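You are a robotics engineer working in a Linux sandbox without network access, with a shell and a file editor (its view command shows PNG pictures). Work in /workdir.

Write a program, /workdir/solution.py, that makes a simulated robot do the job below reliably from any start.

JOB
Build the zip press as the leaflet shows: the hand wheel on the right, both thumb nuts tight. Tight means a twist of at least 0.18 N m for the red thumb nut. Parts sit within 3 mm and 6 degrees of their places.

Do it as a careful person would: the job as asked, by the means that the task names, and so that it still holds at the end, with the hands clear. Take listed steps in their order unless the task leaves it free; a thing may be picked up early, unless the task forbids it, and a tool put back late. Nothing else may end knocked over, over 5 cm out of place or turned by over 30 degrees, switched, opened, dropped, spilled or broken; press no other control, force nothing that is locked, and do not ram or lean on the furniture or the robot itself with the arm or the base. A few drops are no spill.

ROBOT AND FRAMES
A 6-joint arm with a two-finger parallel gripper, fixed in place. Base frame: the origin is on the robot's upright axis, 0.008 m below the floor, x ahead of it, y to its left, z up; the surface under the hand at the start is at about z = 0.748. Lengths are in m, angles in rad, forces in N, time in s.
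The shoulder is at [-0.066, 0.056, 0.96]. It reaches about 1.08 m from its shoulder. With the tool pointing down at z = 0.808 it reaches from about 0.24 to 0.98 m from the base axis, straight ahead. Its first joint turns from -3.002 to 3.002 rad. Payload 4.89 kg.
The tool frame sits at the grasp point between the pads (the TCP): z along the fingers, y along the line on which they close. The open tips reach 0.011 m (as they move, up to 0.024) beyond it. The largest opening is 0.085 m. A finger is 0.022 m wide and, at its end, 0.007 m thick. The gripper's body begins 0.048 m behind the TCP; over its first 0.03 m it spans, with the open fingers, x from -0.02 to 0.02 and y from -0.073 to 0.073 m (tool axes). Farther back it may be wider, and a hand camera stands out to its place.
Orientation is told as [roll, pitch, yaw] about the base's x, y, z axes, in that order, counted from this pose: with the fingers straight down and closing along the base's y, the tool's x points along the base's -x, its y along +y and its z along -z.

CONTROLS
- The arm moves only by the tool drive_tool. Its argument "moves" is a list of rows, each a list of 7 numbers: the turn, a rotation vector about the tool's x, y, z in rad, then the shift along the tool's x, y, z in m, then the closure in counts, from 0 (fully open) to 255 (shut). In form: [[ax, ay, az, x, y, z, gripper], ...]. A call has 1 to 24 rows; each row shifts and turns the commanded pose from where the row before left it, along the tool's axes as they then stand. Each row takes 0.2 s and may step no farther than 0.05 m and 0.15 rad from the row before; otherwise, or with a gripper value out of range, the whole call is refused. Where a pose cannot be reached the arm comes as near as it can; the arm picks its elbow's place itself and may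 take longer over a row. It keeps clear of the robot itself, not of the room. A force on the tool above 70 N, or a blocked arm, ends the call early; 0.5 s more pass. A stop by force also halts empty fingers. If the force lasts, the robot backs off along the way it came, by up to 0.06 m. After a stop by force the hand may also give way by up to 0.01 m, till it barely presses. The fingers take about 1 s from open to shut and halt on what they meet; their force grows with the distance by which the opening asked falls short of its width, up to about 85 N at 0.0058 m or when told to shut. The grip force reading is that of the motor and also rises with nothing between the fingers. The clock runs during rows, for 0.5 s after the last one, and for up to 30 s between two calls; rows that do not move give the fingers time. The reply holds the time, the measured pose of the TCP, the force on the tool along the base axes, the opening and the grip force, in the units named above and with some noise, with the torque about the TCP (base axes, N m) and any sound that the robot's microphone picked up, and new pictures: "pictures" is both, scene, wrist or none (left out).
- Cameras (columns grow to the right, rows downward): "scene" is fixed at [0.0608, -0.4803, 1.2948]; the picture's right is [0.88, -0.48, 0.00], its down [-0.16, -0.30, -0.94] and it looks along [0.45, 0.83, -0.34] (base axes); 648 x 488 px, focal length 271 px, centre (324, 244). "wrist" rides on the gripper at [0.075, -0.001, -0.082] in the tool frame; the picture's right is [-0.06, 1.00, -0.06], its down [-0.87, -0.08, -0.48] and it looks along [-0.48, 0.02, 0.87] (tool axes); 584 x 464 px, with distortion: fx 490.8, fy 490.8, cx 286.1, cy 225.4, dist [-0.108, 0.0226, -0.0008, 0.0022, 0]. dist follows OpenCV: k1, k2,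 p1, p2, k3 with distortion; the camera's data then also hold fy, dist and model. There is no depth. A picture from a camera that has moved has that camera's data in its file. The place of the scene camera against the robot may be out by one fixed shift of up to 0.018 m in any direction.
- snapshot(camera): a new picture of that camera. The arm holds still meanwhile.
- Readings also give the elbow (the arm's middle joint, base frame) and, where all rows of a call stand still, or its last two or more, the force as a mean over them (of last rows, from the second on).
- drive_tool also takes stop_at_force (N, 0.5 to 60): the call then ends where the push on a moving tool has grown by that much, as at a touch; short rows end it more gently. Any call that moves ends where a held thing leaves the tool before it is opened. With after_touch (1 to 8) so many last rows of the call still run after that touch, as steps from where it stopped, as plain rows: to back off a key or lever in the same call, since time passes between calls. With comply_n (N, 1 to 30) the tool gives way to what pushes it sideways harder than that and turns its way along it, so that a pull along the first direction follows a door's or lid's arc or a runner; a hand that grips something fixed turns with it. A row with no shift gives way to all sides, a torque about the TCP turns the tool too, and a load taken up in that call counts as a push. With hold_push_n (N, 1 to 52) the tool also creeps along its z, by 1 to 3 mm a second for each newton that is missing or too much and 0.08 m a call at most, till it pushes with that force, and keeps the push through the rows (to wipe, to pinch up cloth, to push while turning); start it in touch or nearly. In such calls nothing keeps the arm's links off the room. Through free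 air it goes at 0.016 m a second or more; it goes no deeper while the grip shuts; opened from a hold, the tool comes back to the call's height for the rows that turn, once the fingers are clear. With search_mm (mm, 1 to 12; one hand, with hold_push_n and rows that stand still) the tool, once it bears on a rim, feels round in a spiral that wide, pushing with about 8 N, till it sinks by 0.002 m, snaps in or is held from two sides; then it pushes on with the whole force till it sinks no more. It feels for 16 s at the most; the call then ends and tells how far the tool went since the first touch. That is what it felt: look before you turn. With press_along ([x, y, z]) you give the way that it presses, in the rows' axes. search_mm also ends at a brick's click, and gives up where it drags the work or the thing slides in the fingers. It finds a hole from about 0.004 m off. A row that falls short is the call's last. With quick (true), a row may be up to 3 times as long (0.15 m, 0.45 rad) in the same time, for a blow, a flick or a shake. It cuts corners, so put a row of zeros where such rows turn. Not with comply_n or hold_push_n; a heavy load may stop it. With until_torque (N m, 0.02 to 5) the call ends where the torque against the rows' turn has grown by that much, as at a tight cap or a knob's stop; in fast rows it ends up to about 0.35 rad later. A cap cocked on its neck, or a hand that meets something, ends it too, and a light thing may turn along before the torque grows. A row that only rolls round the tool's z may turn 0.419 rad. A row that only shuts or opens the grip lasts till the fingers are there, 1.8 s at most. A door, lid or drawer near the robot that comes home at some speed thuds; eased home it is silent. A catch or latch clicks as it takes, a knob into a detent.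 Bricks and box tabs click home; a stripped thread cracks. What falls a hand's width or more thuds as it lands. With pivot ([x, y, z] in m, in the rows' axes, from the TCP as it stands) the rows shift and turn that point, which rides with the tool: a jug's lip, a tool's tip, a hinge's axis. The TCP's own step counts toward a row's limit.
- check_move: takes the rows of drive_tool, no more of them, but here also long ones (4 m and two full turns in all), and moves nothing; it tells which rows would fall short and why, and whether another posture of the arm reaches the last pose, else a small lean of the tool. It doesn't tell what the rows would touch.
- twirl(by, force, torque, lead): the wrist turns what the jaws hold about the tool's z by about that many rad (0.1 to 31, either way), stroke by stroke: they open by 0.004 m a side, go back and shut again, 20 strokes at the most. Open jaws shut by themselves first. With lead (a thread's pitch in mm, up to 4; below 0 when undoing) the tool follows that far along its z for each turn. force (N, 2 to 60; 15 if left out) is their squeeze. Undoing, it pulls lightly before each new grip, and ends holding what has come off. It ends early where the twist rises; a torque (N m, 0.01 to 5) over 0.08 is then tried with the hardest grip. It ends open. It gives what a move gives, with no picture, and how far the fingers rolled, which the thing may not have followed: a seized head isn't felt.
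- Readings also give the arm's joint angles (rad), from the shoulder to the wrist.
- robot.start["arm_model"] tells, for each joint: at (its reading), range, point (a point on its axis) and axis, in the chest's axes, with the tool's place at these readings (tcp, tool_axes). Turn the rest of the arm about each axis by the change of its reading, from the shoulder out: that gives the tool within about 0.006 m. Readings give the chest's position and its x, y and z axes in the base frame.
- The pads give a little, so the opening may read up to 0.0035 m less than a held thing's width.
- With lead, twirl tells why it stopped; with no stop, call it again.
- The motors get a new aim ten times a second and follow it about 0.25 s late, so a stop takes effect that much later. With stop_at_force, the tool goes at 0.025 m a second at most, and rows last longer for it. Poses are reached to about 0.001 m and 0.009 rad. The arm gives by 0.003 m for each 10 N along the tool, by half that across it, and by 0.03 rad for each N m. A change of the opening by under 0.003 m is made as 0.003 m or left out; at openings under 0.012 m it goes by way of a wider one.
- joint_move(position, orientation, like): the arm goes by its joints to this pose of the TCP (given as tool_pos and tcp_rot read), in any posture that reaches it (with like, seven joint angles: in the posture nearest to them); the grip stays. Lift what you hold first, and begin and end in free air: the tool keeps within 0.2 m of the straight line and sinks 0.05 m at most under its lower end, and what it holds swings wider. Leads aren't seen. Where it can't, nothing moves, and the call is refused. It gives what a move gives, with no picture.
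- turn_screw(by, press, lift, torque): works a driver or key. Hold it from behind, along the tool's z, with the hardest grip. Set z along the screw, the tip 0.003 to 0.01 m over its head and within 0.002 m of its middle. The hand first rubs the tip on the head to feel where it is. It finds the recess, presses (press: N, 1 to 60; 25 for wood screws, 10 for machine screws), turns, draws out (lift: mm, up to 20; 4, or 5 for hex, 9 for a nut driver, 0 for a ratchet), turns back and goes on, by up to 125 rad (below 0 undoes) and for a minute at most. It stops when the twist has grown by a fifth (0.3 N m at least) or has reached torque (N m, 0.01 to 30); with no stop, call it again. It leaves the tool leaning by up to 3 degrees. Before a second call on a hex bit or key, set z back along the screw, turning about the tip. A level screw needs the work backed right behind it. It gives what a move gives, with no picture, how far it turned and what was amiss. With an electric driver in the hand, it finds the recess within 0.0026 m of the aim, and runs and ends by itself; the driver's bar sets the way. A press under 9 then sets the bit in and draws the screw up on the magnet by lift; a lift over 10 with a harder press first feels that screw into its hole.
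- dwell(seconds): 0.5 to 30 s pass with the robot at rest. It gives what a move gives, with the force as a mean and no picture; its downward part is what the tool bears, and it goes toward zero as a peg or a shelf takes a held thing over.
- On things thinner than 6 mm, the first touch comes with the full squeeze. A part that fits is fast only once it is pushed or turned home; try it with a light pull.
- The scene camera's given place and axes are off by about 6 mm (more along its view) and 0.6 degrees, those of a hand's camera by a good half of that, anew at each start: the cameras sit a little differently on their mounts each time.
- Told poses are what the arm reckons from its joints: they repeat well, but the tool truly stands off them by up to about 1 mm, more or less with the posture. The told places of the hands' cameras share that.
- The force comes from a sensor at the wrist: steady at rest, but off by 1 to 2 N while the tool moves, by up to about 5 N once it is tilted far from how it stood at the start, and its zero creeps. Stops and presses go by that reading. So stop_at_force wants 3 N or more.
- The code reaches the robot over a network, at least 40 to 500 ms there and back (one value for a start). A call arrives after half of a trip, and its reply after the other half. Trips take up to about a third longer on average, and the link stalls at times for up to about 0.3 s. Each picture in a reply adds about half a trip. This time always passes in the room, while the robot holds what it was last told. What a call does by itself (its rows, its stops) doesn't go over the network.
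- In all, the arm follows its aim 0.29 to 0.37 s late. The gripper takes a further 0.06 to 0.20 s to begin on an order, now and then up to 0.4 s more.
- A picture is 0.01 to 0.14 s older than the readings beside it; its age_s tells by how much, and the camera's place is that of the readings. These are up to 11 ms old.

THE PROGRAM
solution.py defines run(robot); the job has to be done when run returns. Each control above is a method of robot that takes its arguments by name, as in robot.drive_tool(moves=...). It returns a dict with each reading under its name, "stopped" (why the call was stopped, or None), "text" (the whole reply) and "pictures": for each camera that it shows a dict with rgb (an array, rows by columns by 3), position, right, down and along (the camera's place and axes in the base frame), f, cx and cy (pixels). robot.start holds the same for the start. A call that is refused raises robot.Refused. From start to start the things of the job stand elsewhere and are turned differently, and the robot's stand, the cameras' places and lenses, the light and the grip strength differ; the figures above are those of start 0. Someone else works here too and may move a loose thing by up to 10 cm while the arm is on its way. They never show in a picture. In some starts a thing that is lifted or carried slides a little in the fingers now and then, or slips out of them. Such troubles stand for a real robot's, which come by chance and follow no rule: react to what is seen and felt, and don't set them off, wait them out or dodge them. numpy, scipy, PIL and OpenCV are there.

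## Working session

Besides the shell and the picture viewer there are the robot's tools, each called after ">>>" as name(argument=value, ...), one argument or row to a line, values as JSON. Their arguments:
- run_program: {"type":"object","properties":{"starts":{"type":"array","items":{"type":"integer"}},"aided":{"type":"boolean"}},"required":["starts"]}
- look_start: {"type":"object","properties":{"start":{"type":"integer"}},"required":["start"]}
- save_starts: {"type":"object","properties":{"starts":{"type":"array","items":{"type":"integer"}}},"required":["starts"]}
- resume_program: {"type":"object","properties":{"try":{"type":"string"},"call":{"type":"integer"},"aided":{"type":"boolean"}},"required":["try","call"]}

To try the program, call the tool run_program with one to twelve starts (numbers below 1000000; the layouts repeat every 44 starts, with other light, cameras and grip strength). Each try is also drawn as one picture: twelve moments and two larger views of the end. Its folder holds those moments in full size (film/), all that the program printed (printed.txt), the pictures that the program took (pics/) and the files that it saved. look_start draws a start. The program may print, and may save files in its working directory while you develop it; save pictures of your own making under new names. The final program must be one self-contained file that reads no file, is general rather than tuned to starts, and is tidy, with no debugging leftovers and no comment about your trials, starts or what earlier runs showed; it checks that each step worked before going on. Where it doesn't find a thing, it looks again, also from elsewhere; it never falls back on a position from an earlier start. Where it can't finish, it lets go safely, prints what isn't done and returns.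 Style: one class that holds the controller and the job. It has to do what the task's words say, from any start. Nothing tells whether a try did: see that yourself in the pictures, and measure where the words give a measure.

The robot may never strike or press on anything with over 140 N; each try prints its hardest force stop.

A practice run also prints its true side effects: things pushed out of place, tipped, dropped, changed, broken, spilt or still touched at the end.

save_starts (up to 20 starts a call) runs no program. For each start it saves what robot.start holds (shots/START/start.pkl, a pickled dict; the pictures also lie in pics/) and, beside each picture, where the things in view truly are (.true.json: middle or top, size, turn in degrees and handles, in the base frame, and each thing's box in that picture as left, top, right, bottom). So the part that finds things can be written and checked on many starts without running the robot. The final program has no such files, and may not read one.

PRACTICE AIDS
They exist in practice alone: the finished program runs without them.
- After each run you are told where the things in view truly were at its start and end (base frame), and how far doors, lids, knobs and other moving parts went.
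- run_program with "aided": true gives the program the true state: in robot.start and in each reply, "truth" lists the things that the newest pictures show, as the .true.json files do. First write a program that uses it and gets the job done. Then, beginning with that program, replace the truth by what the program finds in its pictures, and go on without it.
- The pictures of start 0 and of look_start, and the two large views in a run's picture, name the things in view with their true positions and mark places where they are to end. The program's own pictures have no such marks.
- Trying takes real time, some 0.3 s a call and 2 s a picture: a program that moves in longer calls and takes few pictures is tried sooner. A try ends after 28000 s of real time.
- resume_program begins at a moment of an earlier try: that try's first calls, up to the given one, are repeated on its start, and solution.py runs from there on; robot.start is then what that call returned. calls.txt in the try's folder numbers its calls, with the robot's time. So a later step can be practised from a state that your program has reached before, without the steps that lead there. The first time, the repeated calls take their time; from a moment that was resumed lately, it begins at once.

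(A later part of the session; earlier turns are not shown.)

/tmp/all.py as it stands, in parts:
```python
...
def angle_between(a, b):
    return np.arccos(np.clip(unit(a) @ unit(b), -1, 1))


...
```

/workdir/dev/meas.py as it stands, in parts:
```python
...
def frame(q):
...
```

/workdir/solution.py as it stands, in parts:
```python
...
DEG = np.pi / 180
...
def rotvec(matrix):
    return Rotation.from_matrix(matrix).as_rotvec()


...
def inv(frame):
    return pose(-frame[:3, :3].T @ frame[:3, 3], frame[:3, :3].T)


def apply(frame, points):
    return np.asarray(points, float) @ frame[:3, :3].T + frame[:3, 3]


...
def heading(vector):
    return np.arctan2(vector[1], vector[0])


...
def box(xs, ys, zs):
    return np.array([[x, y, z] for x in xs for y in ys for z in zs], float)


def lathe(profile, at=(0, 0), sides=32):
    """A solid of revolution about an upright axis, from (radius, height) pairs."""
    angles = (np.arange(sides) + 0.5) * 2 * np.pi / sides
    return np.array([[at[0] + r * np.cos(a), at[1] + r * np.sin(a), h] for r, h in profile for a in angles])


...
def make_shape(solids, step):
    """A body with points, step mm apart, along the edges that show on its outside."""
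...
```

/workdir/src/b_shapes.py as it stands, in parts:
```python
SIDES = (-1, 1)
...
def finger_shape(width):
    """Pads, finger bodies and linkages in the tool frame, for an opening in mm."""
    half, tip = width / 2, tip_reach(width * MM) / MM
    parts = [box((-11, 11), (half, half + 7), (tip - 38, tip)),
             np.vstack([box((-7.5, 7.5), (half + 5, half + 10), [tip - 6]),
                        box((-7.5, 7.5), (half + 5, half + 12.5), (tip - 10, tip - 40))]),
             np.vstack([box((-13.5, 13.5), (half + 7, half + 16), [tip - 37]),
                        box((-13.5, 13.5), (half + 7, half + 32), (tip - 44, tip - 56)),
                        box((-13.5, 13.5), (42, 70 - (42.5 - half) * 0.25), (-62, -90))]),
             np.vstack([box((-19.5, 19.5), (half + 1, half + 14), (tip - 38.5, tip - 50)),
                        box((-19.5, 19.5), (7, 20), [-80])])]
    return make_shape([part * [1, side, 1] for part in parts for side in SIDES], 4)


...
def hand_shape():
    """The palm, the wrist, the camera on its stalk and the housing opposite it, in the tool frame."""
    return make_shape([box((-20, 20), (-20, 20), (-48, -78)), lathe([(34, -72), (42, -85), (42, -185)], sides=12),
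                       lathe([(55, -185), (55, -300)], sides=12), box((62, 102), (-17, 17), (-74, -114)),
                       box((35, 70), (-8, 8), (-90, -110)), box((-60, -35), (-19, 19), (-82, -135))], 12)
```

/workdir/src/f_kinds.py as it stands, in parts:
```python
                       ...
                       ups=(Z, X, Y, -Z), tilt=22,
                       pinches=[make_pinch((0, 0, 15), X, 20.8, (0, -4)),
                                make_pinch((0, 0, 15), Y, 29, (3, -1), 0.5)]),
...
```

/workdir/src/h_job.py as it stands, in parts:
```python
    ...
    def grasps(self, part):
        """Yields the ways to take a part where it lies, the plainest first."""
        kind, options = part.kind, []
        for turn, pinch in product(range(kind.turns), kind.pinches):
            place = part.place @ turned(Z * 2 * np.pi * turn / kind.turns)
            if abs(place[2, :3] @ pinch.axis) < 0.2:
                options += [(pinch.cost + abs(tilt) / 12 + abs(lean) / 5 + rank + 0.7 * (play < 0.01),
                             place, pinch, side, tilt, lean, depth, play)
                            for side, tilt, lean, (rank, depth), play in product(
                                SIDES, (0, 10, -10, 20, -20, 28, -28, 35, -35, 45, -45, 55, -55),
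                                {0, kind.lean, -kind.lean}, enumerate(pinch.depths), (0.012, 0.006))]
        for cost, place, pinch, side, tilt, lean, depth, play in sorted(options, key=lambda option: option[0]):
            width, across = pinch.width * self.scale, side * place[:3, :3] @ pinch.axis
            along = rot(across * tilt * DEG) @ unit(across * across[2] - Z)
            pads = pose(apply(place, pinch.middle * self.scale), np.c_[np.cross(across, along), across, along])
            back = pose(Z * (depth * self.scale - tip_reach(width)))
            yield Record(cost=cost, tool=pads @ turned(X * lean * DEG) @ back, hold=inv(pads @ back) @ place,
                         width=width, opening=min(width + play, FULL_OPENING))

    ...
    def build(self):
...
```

```bash
cd /workdir && python3 - <<'E'
p='src/b_shapes.py'; s=open(p).read()
s=s.replace('"""Pads, finger bodies and linkages in the tool frame, for an opening in mm."""','"""Pads, finger bodies, linkages and palm in the tool frame, for an opening in mm."""')
s=s.replace("    return make_shape([part * [1, side, 1] for part in parts for side in SIDES], 4)","    palm = box((-20, 20), (-20, 20), (-48, -78))\n    return make_shape([palm] + [part * [1, side, 1] for part in parts for side in SIDES], 4)")
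a=s.index('    """The palm, the wrist')
s=s[:a]+'''    """The wrist, the camera on its stalk and the housing opposite it, in the tool frame."""
    return make_shape([lathe([(34, -72), (42, -85), (42, -185)], sides=12), lathe([(55, -185), (55, -300)], sides=12),
                       box((62, 102), (-17, 17), (-74, -114)), box((35, 70), (-8, 8), (-90, -110)),
                       box((-60, -35), (-19, 19), (-82, -135))], 12)
'''
open(p,'w').write(s)
p='src/f_kinds.py'; s=open(p).read(); s=s.replace("X, 20.8, (0, -4))","X, 20.8, (0, -2.5, -5))"); open(p,'w').write(s)
p='src/h_job.py'; s=open(p).read()
s=s.replace('''abs(lean) / 5 + rank + 0.7 * (play < 0.01),
                             place, pinch, side, tilt, lean, depth, play)
                            for side, tilt, lean, (rank, depth), play in product(''','''abs(lean) / 4 + (pinch.depths[0] - depth) / 0.005
                             + 0.7 * (play < 0.01), place, pinch, side, tilt, lean, depth, play)
                            for side, tilt, lean, depth, play in product(''').replace("enumerate(pinch.depths)","pinch.depths")
open(p,'w').write(s)
E
cat > dev/tail.py <<'E'


# ======== development logging ========
import pickle, time, traceback
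np.set_printoptions(precision=1, suppress=True, linewidth=200)
_LOG = open('log.txt', 'w', buffering=1)
_STD = ('t','tool_pos','tcp_rot','contact_force','ft_torque','gripper_width','gripper_force','joint angles','elbow','chest position','chest axes',"joints allow a turn about the tool's z of",'mean force')
class _Robot:
    def __init__(s, robot): s.r = robot; s.start = robot.start; s.Refused = robot.Refused; s.n = 0; s.pic = 0; s.t = 0; s.b = None; s.notes = []
    def __getattr__(s, name):
        def call(**k):
            r = getattr(s.r, name)(**k); s.n += 1
            if name == 'snapshot': s.pic += 1; return r
            if 'tool_pos' not in r: return r
            s.t = r['t']; F = s.b.frame if s.b.frame is not None else np.eye(4)
            extra = [l for l in r['text'].split('\n') if l.split(':')[0] not in _STD]
            o = {a: b for a, b in k.items() if a != 'moves'}
            if extra or o or len(k.get('moves', [])) == 1:
                s.log(f"   {name[:5]}{len(k.get('moves', []))} {list(o.values())} {apply(inv(F), r['tool_pos'])*1e3} F{F[:3,:3].T@r['contact_force']} w{r['gripper_width']*1e3:.1f} {extra or ''}")
            return r
        return call
    def log(s, t): _LOG.write(f'[{s.n} p{s.pic} {s.t:.0f}s] {t}\n')
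def _rel(b, P):
    Q = inv(b.frame) @ P
    return f'{Q[:3,3]*1e3} yaw{heading(Q[:3,0])/DEG:.0f} tip{angle_between(Q[:3,2], Z)/DEG:.0f}'
class _Dev(ZipPressBuilder):
    kept = []
    def look(s):
        v = super().look(); s.kept.append(dict(pic=s.robot.pic, width=s.width, hold=s.hold, held=s.held and s.held.name, things=[(t.name, t.place, t.loose) for t in s.things])); return v
    def survey(s):
        r = super().survey(); s.robot.log(f'survey scale {s.scale:.4f} frame {s.frame[:3,3]*1e3} yaw {heading(s.frame[:3,0])/DEG:.1f} mount {s.mount_error[:3,3]*1e3} missing {[t.name for t in s.things if t.place is None]}'); return r
    def match(s, thing, views, g, *a):
        P, m = super().match(thing, views, g, *a); s.robot.log(f'  match {thing.name} {m:.2f} v{len(views)} g{len(g)} {_rel(s, P)} moved {s.frame[:3,:3].T@(P-g[0])[:3,3]*1e3}'); return P, m
    def measure_hold(s, w, *a):
        G = s.hold; global fit; f0 = fit; ms = []
        def f(*a, **k): r = f0(*a, **k); ms.append(r[1]); return r
        fit = f
        try: return super().measure_hold(w, *a)
        finally: fit = f0; s.robot.log(f'  hold {max(ms or [0]):.2f} w{(s.width-w)*1e3:.1f} at {s.hold[:3,3]*1e3} d{(s.hold-G)[:3,3]*1e3} {rotvec(s.hold[:3,:3]@G[:3,:3].T)/DEG}')
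    def pick(s, part, g):
        s.robot.log(f"PICK {part.name} {_rel(s, part.place)} tilt{angle_between(g.tool[:3,2],-Z)/DEG:.0f} w{g.width*1e3:.0f}/{g.opening*1e3:.0f} cost{g.cost:.1f} -> {'final' if g.target.final else 'PARK'} {_rel(s, g.target.place)}")
        if not g.target.final: s.robot.notes.append('park ' + part.name)
        return super().pick(part, g)
    def lower(s, part, w, t):
        r = super().lower(part, w, t); s.robot.log(f'  lowered {(inv(t.place)@s.tool@s.hold)[:3,3]*1e3}'); return r
    def advance(s, t):
        s.robot.log('STEP ' + t.label); s.states[s.robot.n] = (t.label, pickle.dumps({k: v for k, v in vars(s).items() if k not in ('robot', 'states')}))
        try: return super().advance(t)
        except RuntimeError as e: s.robot.log(f'TROUBLE {e}'); raise
def run(robot):
    r = _Robot(robot); r.b = b = _Dev(r); b.states = {}; t = time.process_time()
    try: b.build()
    finally:
        print(r.notes, 'cpu', round(time.process_time() - t))
        if b.frame is not None: print('frame', (b.frame[:3,3]*1e3), round(heading(b.frame[:3,0])/DEG, 1), round(b.scale, 3))
        pickle.dump(dict(states=b.states, kept=b.kept), open('log.pkl', 'wb'))
E
cat > dev/build.sh <<'E'
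#!/bin/sh
# dev/build.sh [final]
cd /workdir
if [ "$1" = final ]; then cat src/*.py > solution.py; else cat src/*.py dev/tail.py $@ > solution.py; fi
python3 -m py_compile solution.py && wc -l solution.py
E
chmod +x dev/build.sh; dev/build.sh; python3 dev/t_plan.py 2
```

```text
1391 solution.py
The zip press is built.
2  blo(0,0.2,10) blo(0,0.2,10) sil(0,0.3,10) blo(0,0.1,10) blo(0,0.2,10) ora(0,0.4,10) bri(0,0.4,10) nut(0,0.2,10) nut(0,0.2,10) she(0,0.3,10) sim 277 cpu 9
```

>>> run_program(
  starts=[0,34],
)

```text
start 0: the program ran to its end; ended at 1034 s after 381 calls; force stops 0; side effects: none; picture: runs/013_start0/film.png
truly, at the start (base frame, m): blue bearing block middle [0.355, 0.839, 0.762], turned 129.0 degrees; blue bearing block middle [0.624, 0.539, 0.762], turned -95.0 degrees; blue bearing block middle [0.397, 0.641, 0.762], turned -166.0 degrees; blue bearing block middle [0.222, 0.378, 0.762], turned 112.0 degrees; silver drive roller middle [0.495, 0.233, 0.778], turned -76.0 degrees; orange rubber roller middle [0.293, 0.675, 0.778], turned -28.0 degrees; yellow bridge plate middle [0.62, 0.337, 0.757], turned -39.0 degrees; white feed shelf middle [0.839, 0.318, 0.769], turned 36.0 degrees; red thumb nut middle [0.57, 0.602, 0.756], turned 171.0 degrees; red thumb nut middle [0.477, 0.678, 0.756], turned 2.0 degrees; tumbler middle [0.229, 0.512, 0.794], turned -22.0 degrees; wooden roller rest middle [0.293, 0.675, 0.764], turned -28.0 degrees
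truly, at the end (base frame, m): blue bearing block middle [0.535, 0.415, 0.774], turned 134.0 degrees; blue bearing block middle [0.452, 0.501, 0.774], turned 134.0 degrees; silver drive roller middle [0.504, 0.447, 0.783], turned -46.0 degrees; orange rubber roller middle [0.494, 0.457, 0.813], turned -46.0 degrees; yellow bridge plate middle [0.494, 0.457, 0.829], turned -46.0 degrees; white feed shelf middle [0.463, 0.428, 0.781], turned 134.0 degrees; red thumb nut middle [0.465, 0.513, 0.847], turned 127.0 degrees; red thumb nut middle [0.523, 0.404, 0.847], turned -77.0 degrees; wooden roller rest middle [0.49, 0.246, 0.764], turned -76.0 degrees; tumbler middle [0.229, 0.512, 0.794], turned -22.0 degrees; wooden roller rest middle [0.293, 0.675, 0.764], turned -28.0 degrees; leaflet middle [0.664, 0.733, 0.877], turned -37.0 degrees
right thumb nut: the thumb nut isn't in the fingers
The zip press is built.
['park block', 'park block', 'park bridge', 'park block', 'park block', 'park block', 'park block'] cpu 66
frame [493.2 457.6 747.4] -45.7 0.992

start 34: the program ran to its end; ended at 991 s after 305 calls; force stops 0; side effects: none; picture: runs/013_start34/film.png
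truly, at the start (base frame, m): blue bearing block middle [0.58, 0.624, 0.748], turned -107.0 degrees; blue bearing block middle [0.611, 0.574, 0.748], turned 140.0 degrees; blue bearing block middle [0.444, 0.762, 0.748], turned 20.0 degrees; blue bearing block middle [0.391, 0.45, 0.748], turned -24.0 degrees; silver drive roller middle [0.565, 0.315, 0.763], turned -71.0 degrees; orange rubber roller middle [0.351, 0.725, 0.763], turned -57.0 degrees; yellow bridge plate middle [0.692, 0.494, 0.743], turned 11.0 degrees; white feed shelf middle [0.653, 0.675, 0.754], turned 160.0 degrees; red thumb nut middle [0.457, 0.902, 0.742], turned 112.0 degrees; red thumb nut middle [0.437, 0.951, 0.742], turned -126.0 degrees; tumbler middle [0.722, 0.224, 0.78], turned 72.0 degrees; wooden roller rest middle [0.561, 0.327, 0.75], turned -71.0 degrees
truly, at the end (base frame, m): blue bearing block middle [0.505, 0.601, 0.759], turned 138.0 degrees; blue bearing block middle [0.505, 0.6, 0.787], turned -42.0 degrees; blue bearing block middle [0.589, 0.526, 0.759], turned -42.0 degrees; silver drive roller middle [0.558, 0.554, 0.767], turned -42.0 degrees; yellow bridge plate middle [0.548, 0.563, 0.81], turned -41.0 degrees; white feed shelf middle [0.52, 0.533, 0.765], turned 139.0 degrees; red thumb nut middle [0.516, 0.612, 0.827], turned -74.0 degrees; red thumb nut middle [0.578, 0.514, 0.827], turned 34.0 degrees; wooden roller rest middle [0.561, 0.327, 0.75], turned -71.0 degrees; wooden roller rest middle [0.35, 0.725, 0.75], turned -57.0 degrees; leaflet middle [0.709, 0.832, 0.859], turned -42.0 degrees; tumbler middle [0.722, 0.224, 0.78], turned 72.0 degrees
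The zip press is built.
['park bridge', 'park block', 'park block', 'park nut', 'park nut'] cpu 56
frame [546.9 563.  733.8] -41.4 0.928
```

```bash
cd /workdir; grep -E "PICK|TROUBLE|match block.* g1[0-9]" runs/013_start0/log.txt | cut -c1-170 | head -50; grep -A22 "STEP right thumb" runs/013_start0/log.txt | cut -c1-220 | head -50
```

```text
[42 p21 83s]   match block 0.80 v1 g16 [ 32.7 149.6  29.8] yaw131 tip180 moved [ 1.1  1.3 29.8]
[45 p22 91s]   match block 0.83 v1 g16 [-198.7   58.8    0. ] yaw59 tip0 moved [0.5 0.2 0. ]
[45 p22 91s] PICK block [-198.7   58.8    0. ] yaw59 tip0 tilt0 w21/33 cost0.1 -> final [-59.5   0.   11.9] yaw-0 tip0
[68 p28 130s]   match block 0.85 v1 g16 [-132.8 -250.9   29.8] yaw-23 tip180 moved [ 0.3 -0.2 29.8]
[70 p29 135s]   match block 0.42 v1 g16 [-371.7  144.6   14.4] yaw175 tip90 moved [-0.4 -9.9 14.4]
[70 p29 135s]   match block 0.84 v1 g16 [-369.7  166.8   29.8] yaw-5 tip180 moved [ 0.3 -0.5 29.8]
[72 p30 141s]   match block 0.83 v1 g16 [ 32.7 149.5  29.8] yaw130 tip180 moved [ 0.1 -0.2 29.8]
[72 p30 141s] PICK block [ 32.7 149.5  29.8] yaw130 tip180 tilt35 w21/33 cost19.3 -> PARK [ -10.6 -189.6   14.4] yaw46 tip90
[89 p34 178s]   match block 0.82 v1 g16 [  10.9 -210.    14.4] yaw-135 tip90 moved [  8.6 -10.6  14.4]
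[89 p34 178s] PICK block [  10.9 -210.    14.4] yaw-135 tip90 tilt35 w21/33 cost3.8 -> PARK [   0. -200.    0.] yaw46 tip0
[107 p38 217s]   match block 0.84 v1 g16 [  -0.4 -201.6   -0. ] yaw45 tip0 moved [-0.4  1.2  0. ]
[107 p38 217s] PICK block [  -0.4 -201.6   -0. ] yaw45 tip0 tilt0 w21/33 cost0.2 -> final [59.5  0.  11.9] yaw-0 tip0
[125 p43 252s] PICK bridge [174.7   5.2  -0. ] yaw7 tip0 tilt0 w50/62 cost0.9 -> PARK [350. -60.   0.] yaw46 tip0
[141 p47 282s] PICK silver [ 149.5 -149.5   30.8] yaw-31 tip0 tilt0 w29/41 cost0.4 -> final [ 0.   0.  35.7] yaw-0 tip0
[159 p52 319s]   match block 0.84 v1 g16 [-132.5 -250.2   -0. ] yaw-23 tip0 moved [ 0.3  0.7 -0. ]
[159 p52 319s] PICK block [-132.5 -250.2   -0. ] yaw-23 tip0 tilt0 w21/33 cost0.6 -> PARK [ -35. -200.    0.] yaw46 tip0
[176 p56 354s]   match block 0.86 v1 g16 [ -35.6 -200.7   -0. ] yaw46 tip0 moved [-0.6 -0.7 -0. ]
[176 p56 354s] PICK block [ -35.6 -200.7   -0. ] yaw46 tip0 tilt0 w21/33 cost0.2 -> final [-59.5   0.   41.7] yaw-0 tip0
[193 p61 385s]   match block 0.35 v1 g16 [-370.2  171.9   14.4] yaw-2 tip90 moved [ 0.8 17.9 14.4]
[193 p61 385s]   match block 0.82 v1 g16 [-369.9  166.6   29.8] yaw-5 tip180 moved [-0.2 -0.1 29.8]
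[193 p61 385s] PICK block [-369.9  166.6   29.8] yaw-5 tip180 tilt35 w21/33 cost19.2 -> PARK [ -45.6 -189.6   14.4] yaw46 tip90
[209 p65 418s]   match block 0.60 v1 g16 [ -43.8 -192.2   14.4] yaw45 tip90 moved [-11.2  10.1  14.4]
[209 p65 418s] PICK block [ -43.8 -192.2   14.4] yaw45 tip90 tilt0 w21/33 cost16.4 -> PARK [ -45.6 -189.6   14.4] yaw46 tip90
[225 p69 446s]   match block 0.86 v1 g16 [ -23.  -211.5   14.4] yaw-134 tip90 moved [ 9.7 -9.2 14.4]
[225 p69 446s] PICK block [ -23.  -211.5   14.4] yaw-134 tip90 tilt35 w21/33 cost3.8 -> PARK [ -35. -200.    0.] yaw46 tip0
[243 p73 485s]   match block 0.87 v1 g16 [ -36.5 -199.3   -0. ] yaw46 tip0 moved [-1.5  0.7  0. ]
[243 p73 485s] PICK block [ -36.5 -199.3   -0. ] yaw46 tip0 tilt0 w21/33 cost0.2 -> final [59.5  0.  41.7] yaw-0 tip0
[260 p78 516s] PICK orange [-295.8    7.3   30.8] yaw17 tip0 tilt0 w29/41 cost0.4 -> final [ 0.   0.  65.5] yaw-0 tip0
[277 p83 545s] PICK bridge [350.9 -59.6  -0. ] yaw46 tip0 tilt0 w50/62 cost0.2 -> final [ 0.   0.  71.9] yaw-0 tip0
[294 p88 575s] PICK nut [-49.6 154.2   0. ] yaw44 tip0 tilt0 w26/38 cost0.2 -> final [-59.5  17.3  91.3] yaw-0 tip0
[315 p93 760s] PICK nut [-169.5  141.2    0. ] yaw44 tip0 tilt0 w26/38 cost0.2 -> final [ 59.5 -17.3  91.3] yaw-0 tip0
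[321 p94 771s] TROUBLE the thumb nut isn't in the fingers
[326 p96 780s] PICK nut [-222.1  159.     0. ] yaw45 tip0 tilt0 w26/38 cost0.2 -> final [ 59.5 -17.3  91.3] yaw-0 tip0
[364 p109 1000s] PICK shelf [340.5 149.6  -0. ] yaw82 tip0 tilt0 w3/15 cost0.2 -> final [  0.  -43.6  11.9] yaw-0 tip0
[313 p92 756s] STEP right thumb nut
[315 p93 760s]   match nut 0.72 v1 g10 [-169.5  141.2    0. ] yaw44 tip0 moved [-0.3  0.1 -0. ]
[315 p93 760s] PICK nut [-169.5  141.2    0. ] yaw44 tip0 tilt0 w26/38 cost0.2 -> final [ 59.5 -17.3  91.3] yaw-0 tip0
[317 p94 763s]   match nut 0.65 v1 g1 [-169.7  141.1    0. ] yaw44 tip0 moved [-0.2 -0.1 -0. ]
[318 p94 766s]    drive11 [6] [-169.2  141.5   28.1] F[-0.5  0.3  0. ] w37.7 
[319 p94 767s]    drive1 [] [-169.2  141.5   28.1] F[-0.1  0.2  0.2] w0.0 
[319 p94 767s]   hold 0.00 w-25.8 at [-0.  0. 28.] d[0. 0. 0.] [0. 0. 0.]
[320 p94 769s]    drive1 [] [-169.2  141.5   28.1] F[-0.4  0.3  0. ] w38.1 
[321 p94 771s] TROUBLE the thumb nut isn't in the fingers
[322 p94 774s]    drive15 [25] [-169.7  141.2  155.1] F[-0.6  0.3 -0.3] w38.1 
[322 p94 774s] STEP right thumb nut
[324 p95 778s]   match nut 0.77 v1 g10 [-222.2  158.7    0. ] yaw45 tip0 moved [ 0.9  0.7 -0. ]
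[326 p96 780s]   match nut 0.74 v1 g10 [-222.1  159.     0. ] yaw45 tip0 moved [-0.3  0.1 -0. ]
[326 p96 780s] PICK nut [-222.1  159.     0. ] yaw45 tip0 tilt0 w26/38 cost0.2 -> final [ 59.5 -17.3  91.3] yaw-0 tip0
[328 p97 783s]   match nut 0.65 v1 g1 [-222.1  158.7    0. ] yaw45 tip0 moved [-0.  -0.3 -0. ]
[329 p97 786s]    drive12 [6] [-222.1  159.1   28.3] F[-0.1  0.4 -0.2] w37.7 
[330 p97 788s]    drive1 [] [-222.2  159.1   28.4] F[-0.4  0.3 -0.1] w25.5 
[331 p98 788s]   hold 0.58 w-0.3 at [-0.1  0.  29.2] d[-0.1  0.   1.2] [ 0.  -0.2 -0. ]
[332 p98 791s]    drive12 [20] [-222.4  159.2   83.4] F[-0.5  0.1 -0.6] w25.5 
[335 p99 798s]   hold 0.60 w-0.3 at [-0.5  0.  29.5] d[-0.4 -0.   0.3] [-0.1 -0.5  0. ]
[336 p99 799s]    drive1 [] [ 59.5 -16.7 145.4] F[-0.6  0.3 -0.1] w25.5 
[337 p99 800s]    drive3 [6] [ 59.3 -16.9 130.8] F[-0.4  0.6 -0.5] w25.5 
[338 p99 802s]    drive10 [6] [ 59.2 -16.5 124.1] F[-1.1  0.6  0.2] w25.5 ["stopped in row 7: the force on the tool changed by as much as was asked; the commanded pose now lies on the row's line, as far along as the tool
[338 p99 802s]   lowered [-0.3  0.8  3.3]
[339 p99 872s]    twirl0 [31, 15, 0.3, 1.0] [ 59.7 -17.1 122. ] F[-0.4 -0.  -0. ] w38.1 ['fingers rolled: 17.104', 'strokes: 6']
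[340 p99 873s]    drive1 [8] [ 59.  -16.9 121.1] F[-0.6  0.2 -0.1] w38.1 
[341 p99 944s]    twirl0 [31, 15, 0.3, 1.0] [ 59.6 -16.5 120.2] F[-0.6  0.3  0.2] w38.1 ['fingers rolled: 13.404', 'strokes: 7', 'stopped: the twist at the wrist rose to the torque asked for']
[342 p99 945s]    drive1 [8] [ 60.  -17.1 120.9] F[-0.6  0.3  0.2] w38.1 
[343 p99 959s]    twirl0 [31, 15, 0.3, 1.0] [ 59.5 -17.4 120.2] F[-0.6  0.1 -0.3] w38.1 ['fingers rolled: 0.14', 'strokes: 2', 'stopped: the twist at the wrist rose to the torque asked for']
[346 p100 963s]   match nut 0.68 v1 g1 [ 59.2 -17.3  90.5] yaw-0 tip0 moved [-0.3 -0.1 -0.7]
[346 p100 963s] STEP feed shelf
[348 p101 966s]   match shelf 0.43 v1 g16 [340.5 149.8  -0. ] yaw83 tip0 moved [ 0.7 -1.2 -0. ]
[348 p101 966s]   match shelf 0.12 v1 g16 [288.6 143.9   0. ] yaw82 tip0 moved [1.1 0.7 0. ]
```

View /workdir/runs/013_start0/film.png

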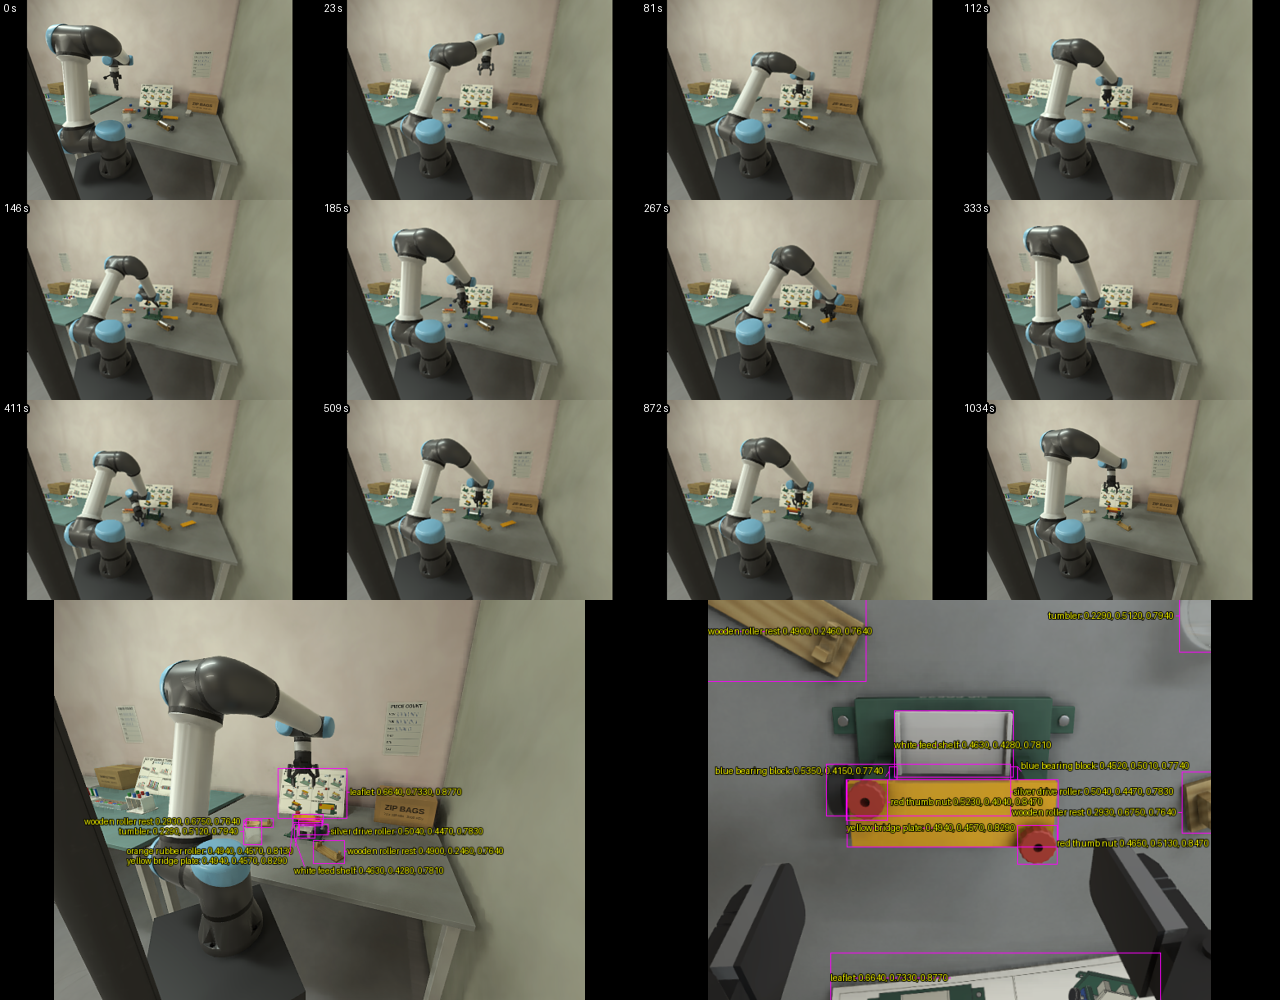

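```bash
cd /workdir && ls && wc -l src/*.py && cat src/a_geom.py src/b_shapes.py
```

```text
__pycache__
dev
old
pics
runs
shots
solution.py
src
start0
  162 src/a_geom.py
  109 src/b_shapes.py
  184 src/c_vision.py
  115 src/d_detect.py
   45 src/e_arm.py
   61 src/f_kinds.py
  348 src/g_control.py
  311 src/h_job.py
 1335 total
"""Builds the zip press: two blocks, the drive roller, two blocks, the rubber roller, the bridge, two nuts, the shelf.

The wrist camera is calibrated on the press frame, and every thing is found by fitting its edges to pictures. Each
grasp and path is checked against what was found. A part that can't go straight to its place, because it lies out of
easy reach, on its side or in the way, is first put down on a free spot.
"""
from functools import lru_cache
from itertools import islice, product
from types import SimpleNamespace as Record

import cv2
import numpy as np
from scipy.spatial import ConvexHull
from scipy.spatial.transform import Rotation

MM = 0.001
DEG = np.pi / 180
X, Y, Z = np.eye(3)
DOWN = np.diag([-1.0, 1.0, -1.0])


# ---------------------------------------------------------------- poses (4 x 4 matrices)

def rot(vector):
    return cv2.Rodrigues(np.asarray(vector, float))[0]


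def rotvec(matrix):
    return Rotation.from_matrix(matrix).as_rotvec()


def pose(place=(0, 0, 0), axes=np.eye(3)):
    out = np.eye(4)
    out[:3, :3], out[:3, 3] = axes, place
    return out


def turned(vector):
    return pose(axes=rot(vector))


def inv(frame):
    return pose(-frame[:3, :3].T @ frame[:3, 3], frame[:3, :3].T)


def apply(frame, points):
    return np.asarray(points, float) @ frame[:3, :3].T + frame[:3, 3]


def norm(vectors):
    return np.linalg.norm(vectors, axis=-1)


def unit(vectors):
    return vectors / np.maximum(norm(vectors), 1e-12)[..., None]


def heading(vector):
    return np.arctan2(vector[1], vector[0])


def flat(angle):
    return np.array([np.cos(angle), np.sin(angle), 0.0])


def wrap(angle):
    return (angle + np.pi) % (2 * np.pi) - np.pi


def gap(a, b):
    """Distance and angle between two poses."""
    return norm(a[:3, 3] - b[:3, 3]), norm(rotvec(a[:3, :3].T @ b[:3, :3]))


def steps(a, b, pace):
    """Poses on the straight way from a to b, at most a pace and 0.145 rad apart; the last one is b."""
    turn, shift = rotvec(a[:3, :3].T @ b[:3, :3]), b[:3, 3] - a[:3, 3]
    count = max(1, int(np.ceil(max(norm(shift) / pace, norm(turn) / 0.145))))
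    return [pose(shift * k / count) @ a @ turned(turn * k / count) for k in range(1, count + 1)]


def angle_between(a, b):
    return np.arccos(np.clip(unit(a) @ unit(b), -1, 1))


# ---------------------------------------------------------------- shapes: unions of convex solids, in mm

def box(xs, ys, zs):
    return np.array([[x, y, z] for x in xs for y in ys for z in zs], float)


def lathe(profile, at=(0, 0), sides=32):
    """A solid of revolution about an upright axis, from (radius, height) pairs."""
    angles = (np.arange(sides) + 0.5) * 2 * np.pi / sides
    return np.array([[at[0] + r * np.cos(a), at[1] + r * np.sin(a), h] for r, h in profile for a in angles])


def spindle(profile, sides=32):
    """A solid of revolution about x."""
    return lathe(profile, sides=sides)[:, [2, 0, 1]]


def make_body(solids):
    """Convex solids (given in mm) with their face planes, in m."""
    solids = [np.asarray(solid, float) * MM for solid in solids]
    return Record(solids=solids, planes=[np.unique(ConvexHull(s).equations.round(7), axis=0) for s in solids])


def distance(body, points):
    """How far points lie outside a body at the least; below 0 inside."""
    return np.min([(points @ p[:, :3].T + p[:, 3]).max(-1) for p in body.planes], axis=0)


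def make_shape(solids, step):
    """A body with points, step mm apart, along the edges that show on its outside."""
    body, rows = make_body(solids), []
    for solid in body.solids:
        hull = ConvexHull(solid)
        for face, neighbours in enumerate(hull.neighbors):
            for corner, other in enumerate(neighbours):
                n1, n2 = hull.equations[face, :3], hull.equations[other, :3]
                if other > face and n1 @ n2 < 0.9999:
                    a, b = solid[np.delete(hull.simplices[face], corner)]
                    count = max(1, round(norm(b - a) / (step * MM)))
                    rows += [(a + (b - a) * (k + 0.5) / count, b - a, n1, n2) for k in range(count)]
    points, along, n1, n2 = np.array(rows).transpose(1, 0, 2)
    cosine = (n1 * n2).sum(1, keepdims=True)
    first, second, outer = (distance(body, points + 0.05 * MM * way) < 0 for way in
                            (n1 - unit(n2 - cosine * n1), n2 - unit(n1 - cosine * n2), n1 + n2))
    keep = (~first & ~second & ~outer) | (outer & (first != second))
    return Record(**vars(body), points=points[keep], along=unit(along[keep]), n1=n1[keep], n2=n2[keep],
                  sharp=cosine[keep, 0] < 0.9)


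def scaled(shape, scale):
    return Record(**{**vars(shape), 'points': shape.points * scale, 'solids': [s * scale for s in shape.solids],
                     'planes': [p * [1, 1, 1, scale] for p in shape.planes]})


def centre(shape, place):
    return apply(place, (shape.points.min(0) + shape.points.max(0)) / 2)


def lowest(shape, place):
    return (shape.points @ place[2, :3]).min() + place[2, 3]


def standing(shape, up):
    """The pose in which a shape stands at height 0 with a direction of its own pointing up."""
    axis = np.cross(up, Z)
    turn = turned(unit(axis if norm(axis) else X) * angle_between(np.array(up), Z))
    return pose(-Z * lowest(shape, turn)) @ turn


def room_between(a, a_place, b, b_place, enough):
    """The clearance between two shapes, or enough if it is more."""
    for shape, other, relative in ((a, b, inv(b_place) @ a_place), (b, a, inv(a_place) @ b_place)):
        points, corners = apply(relative, shape.points), np.vstack(other.solids)
        points = points[np.all((points > corners.min(0) - enough) & (points < corners.max(0) + enough), axis=1)]
        if len(points):
            enough = min(enough, distance(other, points).min())
    return enough


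SIDES = (-1, 1)
PLATE_TOP, POST_TOP, STUD_TOP, PIN_TOP = 12, 84, 98, 30
POST_X, POST_Y, PIN_Y = 60, 17.4, -44
BLOCK_HEIGHT, AXLE_IN_BLOCK, AXLE_ON_REST = 30, 24, 31
BRIDGE_UNDER, BRIDGE_TOP, NUT_HEIGHT = 11.5, 19.5, 16
SHELF_DECK, SHELF_TOP, RAIL_X = 38, 43, 43.4


def frame_solids():
    """The press frame: its origin lies on the table under the rollers' middle, x to the right, y to the back."""
    solids = [np.vstack([box((-85, 85), (-75, 35), (1, 11)), box((-84, 84), (-74, 34), (0, PLATE_TOP))])]
    for side in SIDES:
        solids += [box((85 * side, 107 * side), (-67, -43), (0, 4)),
                   lathe([(4.8, 4), (4.8, 7)], (97 * side, -55), 16),
                   lathe([(2.6, PLATE_TOP), (2.6, 27), (1.4, PIN_TOP)], (28 * side, PIN_Y), 16),
                   lathe([(3, POST_TOP), (3, 95.5), (1.8, STUD_TOP)], (POST_X * side, -POST_Y * side), 16)]
        for row in SIDES:
            post = np.vstack([box((-7, 7), (-7, 7), (PLATE_TOP, 82)), box((-5.5, 5.5), (-5.5, 5.5), [POST_TOP])])
            solids.append(post + [POST_X * side, POST_Y * row, 0])
    return solids


def block_solids():
    solids = [box((-10.4, 10.4), (-10, 10), (0, 19))]
    for row in SIDES:
        solids.append(np.vstack([box((-10.4, 10.4), (5.4 * row, 10 * row), (19, 28)),
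                                 box((-10.4, 10.4), (6.6 * row, 10 * row), [BLOCK_HEIGHT])]))
        solids += [box((7.4 * side, 10.4 * side), (10 * row, 14.5 * row), (0, BLOCK_HEIGHT)) for side in SIDES]
    return solids


def roller_solids(wheel):
    solids = [spindle([(13.2, -48.4), (14.7, -46.9), (14.7, 46.9), (13.2, 48.4)]),
              spindle([(4.3, -74), (5, -73.3)] + ([(5, 88)] if wheel else [(5, 73.3), (4.3, 74)]), 16)]
    return solids + [spindle([(20, 88), (22, 90), (22, 100), (20, 102)])] * wheel


def rest_solids():
    solids = [box((-75, 75), (-25, 25), (0, 6))]
    for side in SIDES:
        solids.append(box((54 * side, 66 * side), (-14.5, 14.5), (6, 26)))
        solids += [box((54 * side, 66 * side), (6 * row, 14.5 * row), (26, 34)) for row in SIDES]
    return solids


def bridge_solids():
    """The holes are drawn as very flat discs."""
    solids = [box((-75, 75), (-25, 25), (BRIDGE_UNDER, BRIDGE_TOP))]
    for side in SIDES:
        solids += [lathe([(3.7, 19), (3.7, BRIDGE_TOP + 0.15)], (POST_X * side, -POST_Y * side), 16),
                   box((54 * side, 66 * side), (-9, 9), (0, BRIDGE_UNDER))]
    return solids


def nut_solids():
    return [lathe([(13, 6), (13, 15.4), (12.4, NUT_HEIGHT)]), lathe([(7.5, 0), (7.5, 6)], sides=16),
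            lathe([(3.1, 15), (3.1, NUT_HEIGHT + 0.15)], sides=16)]


def shelf_solids():
    solids = [box((-45, 45), (-25, 25), (34, SHELF_DECK))]
    for side in SIDES:
        solids += [box((41.8 * side, 45 * side), (-25, 25), (SHELF_DECK, SHELF_TOP)),
                   box((20 * side, 36 * side), (-20, 20), (0, 34))]
    return solids


def leaflet_solids():
    """The folded card, with the origin in the middle of its front foot."""
    return [np.vstack([box((-210, 210), (0, 150), [0]), box((-210, 210), [153], [265])])]


def tumbler_solids():
    return [lathe([(31, 0), (39.5, 92)])]


def tip_reach(width):
    """How far the fingertips reach beyond the TCP at this opening."""
    return np.sqrt(0.0575 ** 2 - (width / 2 - 0.0057) ** 2) - 0.033


def fingers_at(width):
    return finger_shape(round(width / MM))


@lru_cache
def finger_shape(width):
    """Pads, finger bodies, linkages and palm in the tool frame, for an opening in mm."""
    half, tip = width / 2, tip_reach(width * MM) / MM
    parts = [box((-11, 11), (half, half + 7), (tip - 38, tip)),
             np.vstack([box((-7.5, 7.5), (half + 5, half + 10), [tip - 6]),
                        box((-7.5, 7.5), (half + 5, half + 12.5), (tip - 10, tip - 40))]),
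             np.vstack([box((-13.5, 13.5), (half + 7, half + 16), [tip - 37]),
                        box((-13.5, 13.5), (half + 7, half + 32), (tip - 44, tip - 56)),
                        box((-13.5, 13.5), (42, 70 - (42.5 - half) * 0.25), (-62, -90))]),
             np.vstack([box((-19.5, 19.5), (half + 1, half + 14), (tip - 38.5, tip - 50)),
                        box((-19.5, 19.5), (7, 20), [-80])])]
    palm = box((-20, 20), (-20, 20), (-48, -78))
    return make_shape([palm] + [part * [1, side, 1] for part in parts for side in SIDES], 4)


@lru_cache
def hand_shape():
    """The wrist, the camera on its stalk and the housing opposite it, in the tool frame."""
    return make_shape([lathe([(34, -72), (42, -85), (42, -185)], sides=12), lathe([(55, -185), (55, -300)], sides=12),
                       box((62, 102), (-17, 17), (-74, -114)), box((35, 70), (-8, 8), (-90, -110)),
                       box((-60, -35), (-19, 19), (-82, -135))], 12)
```

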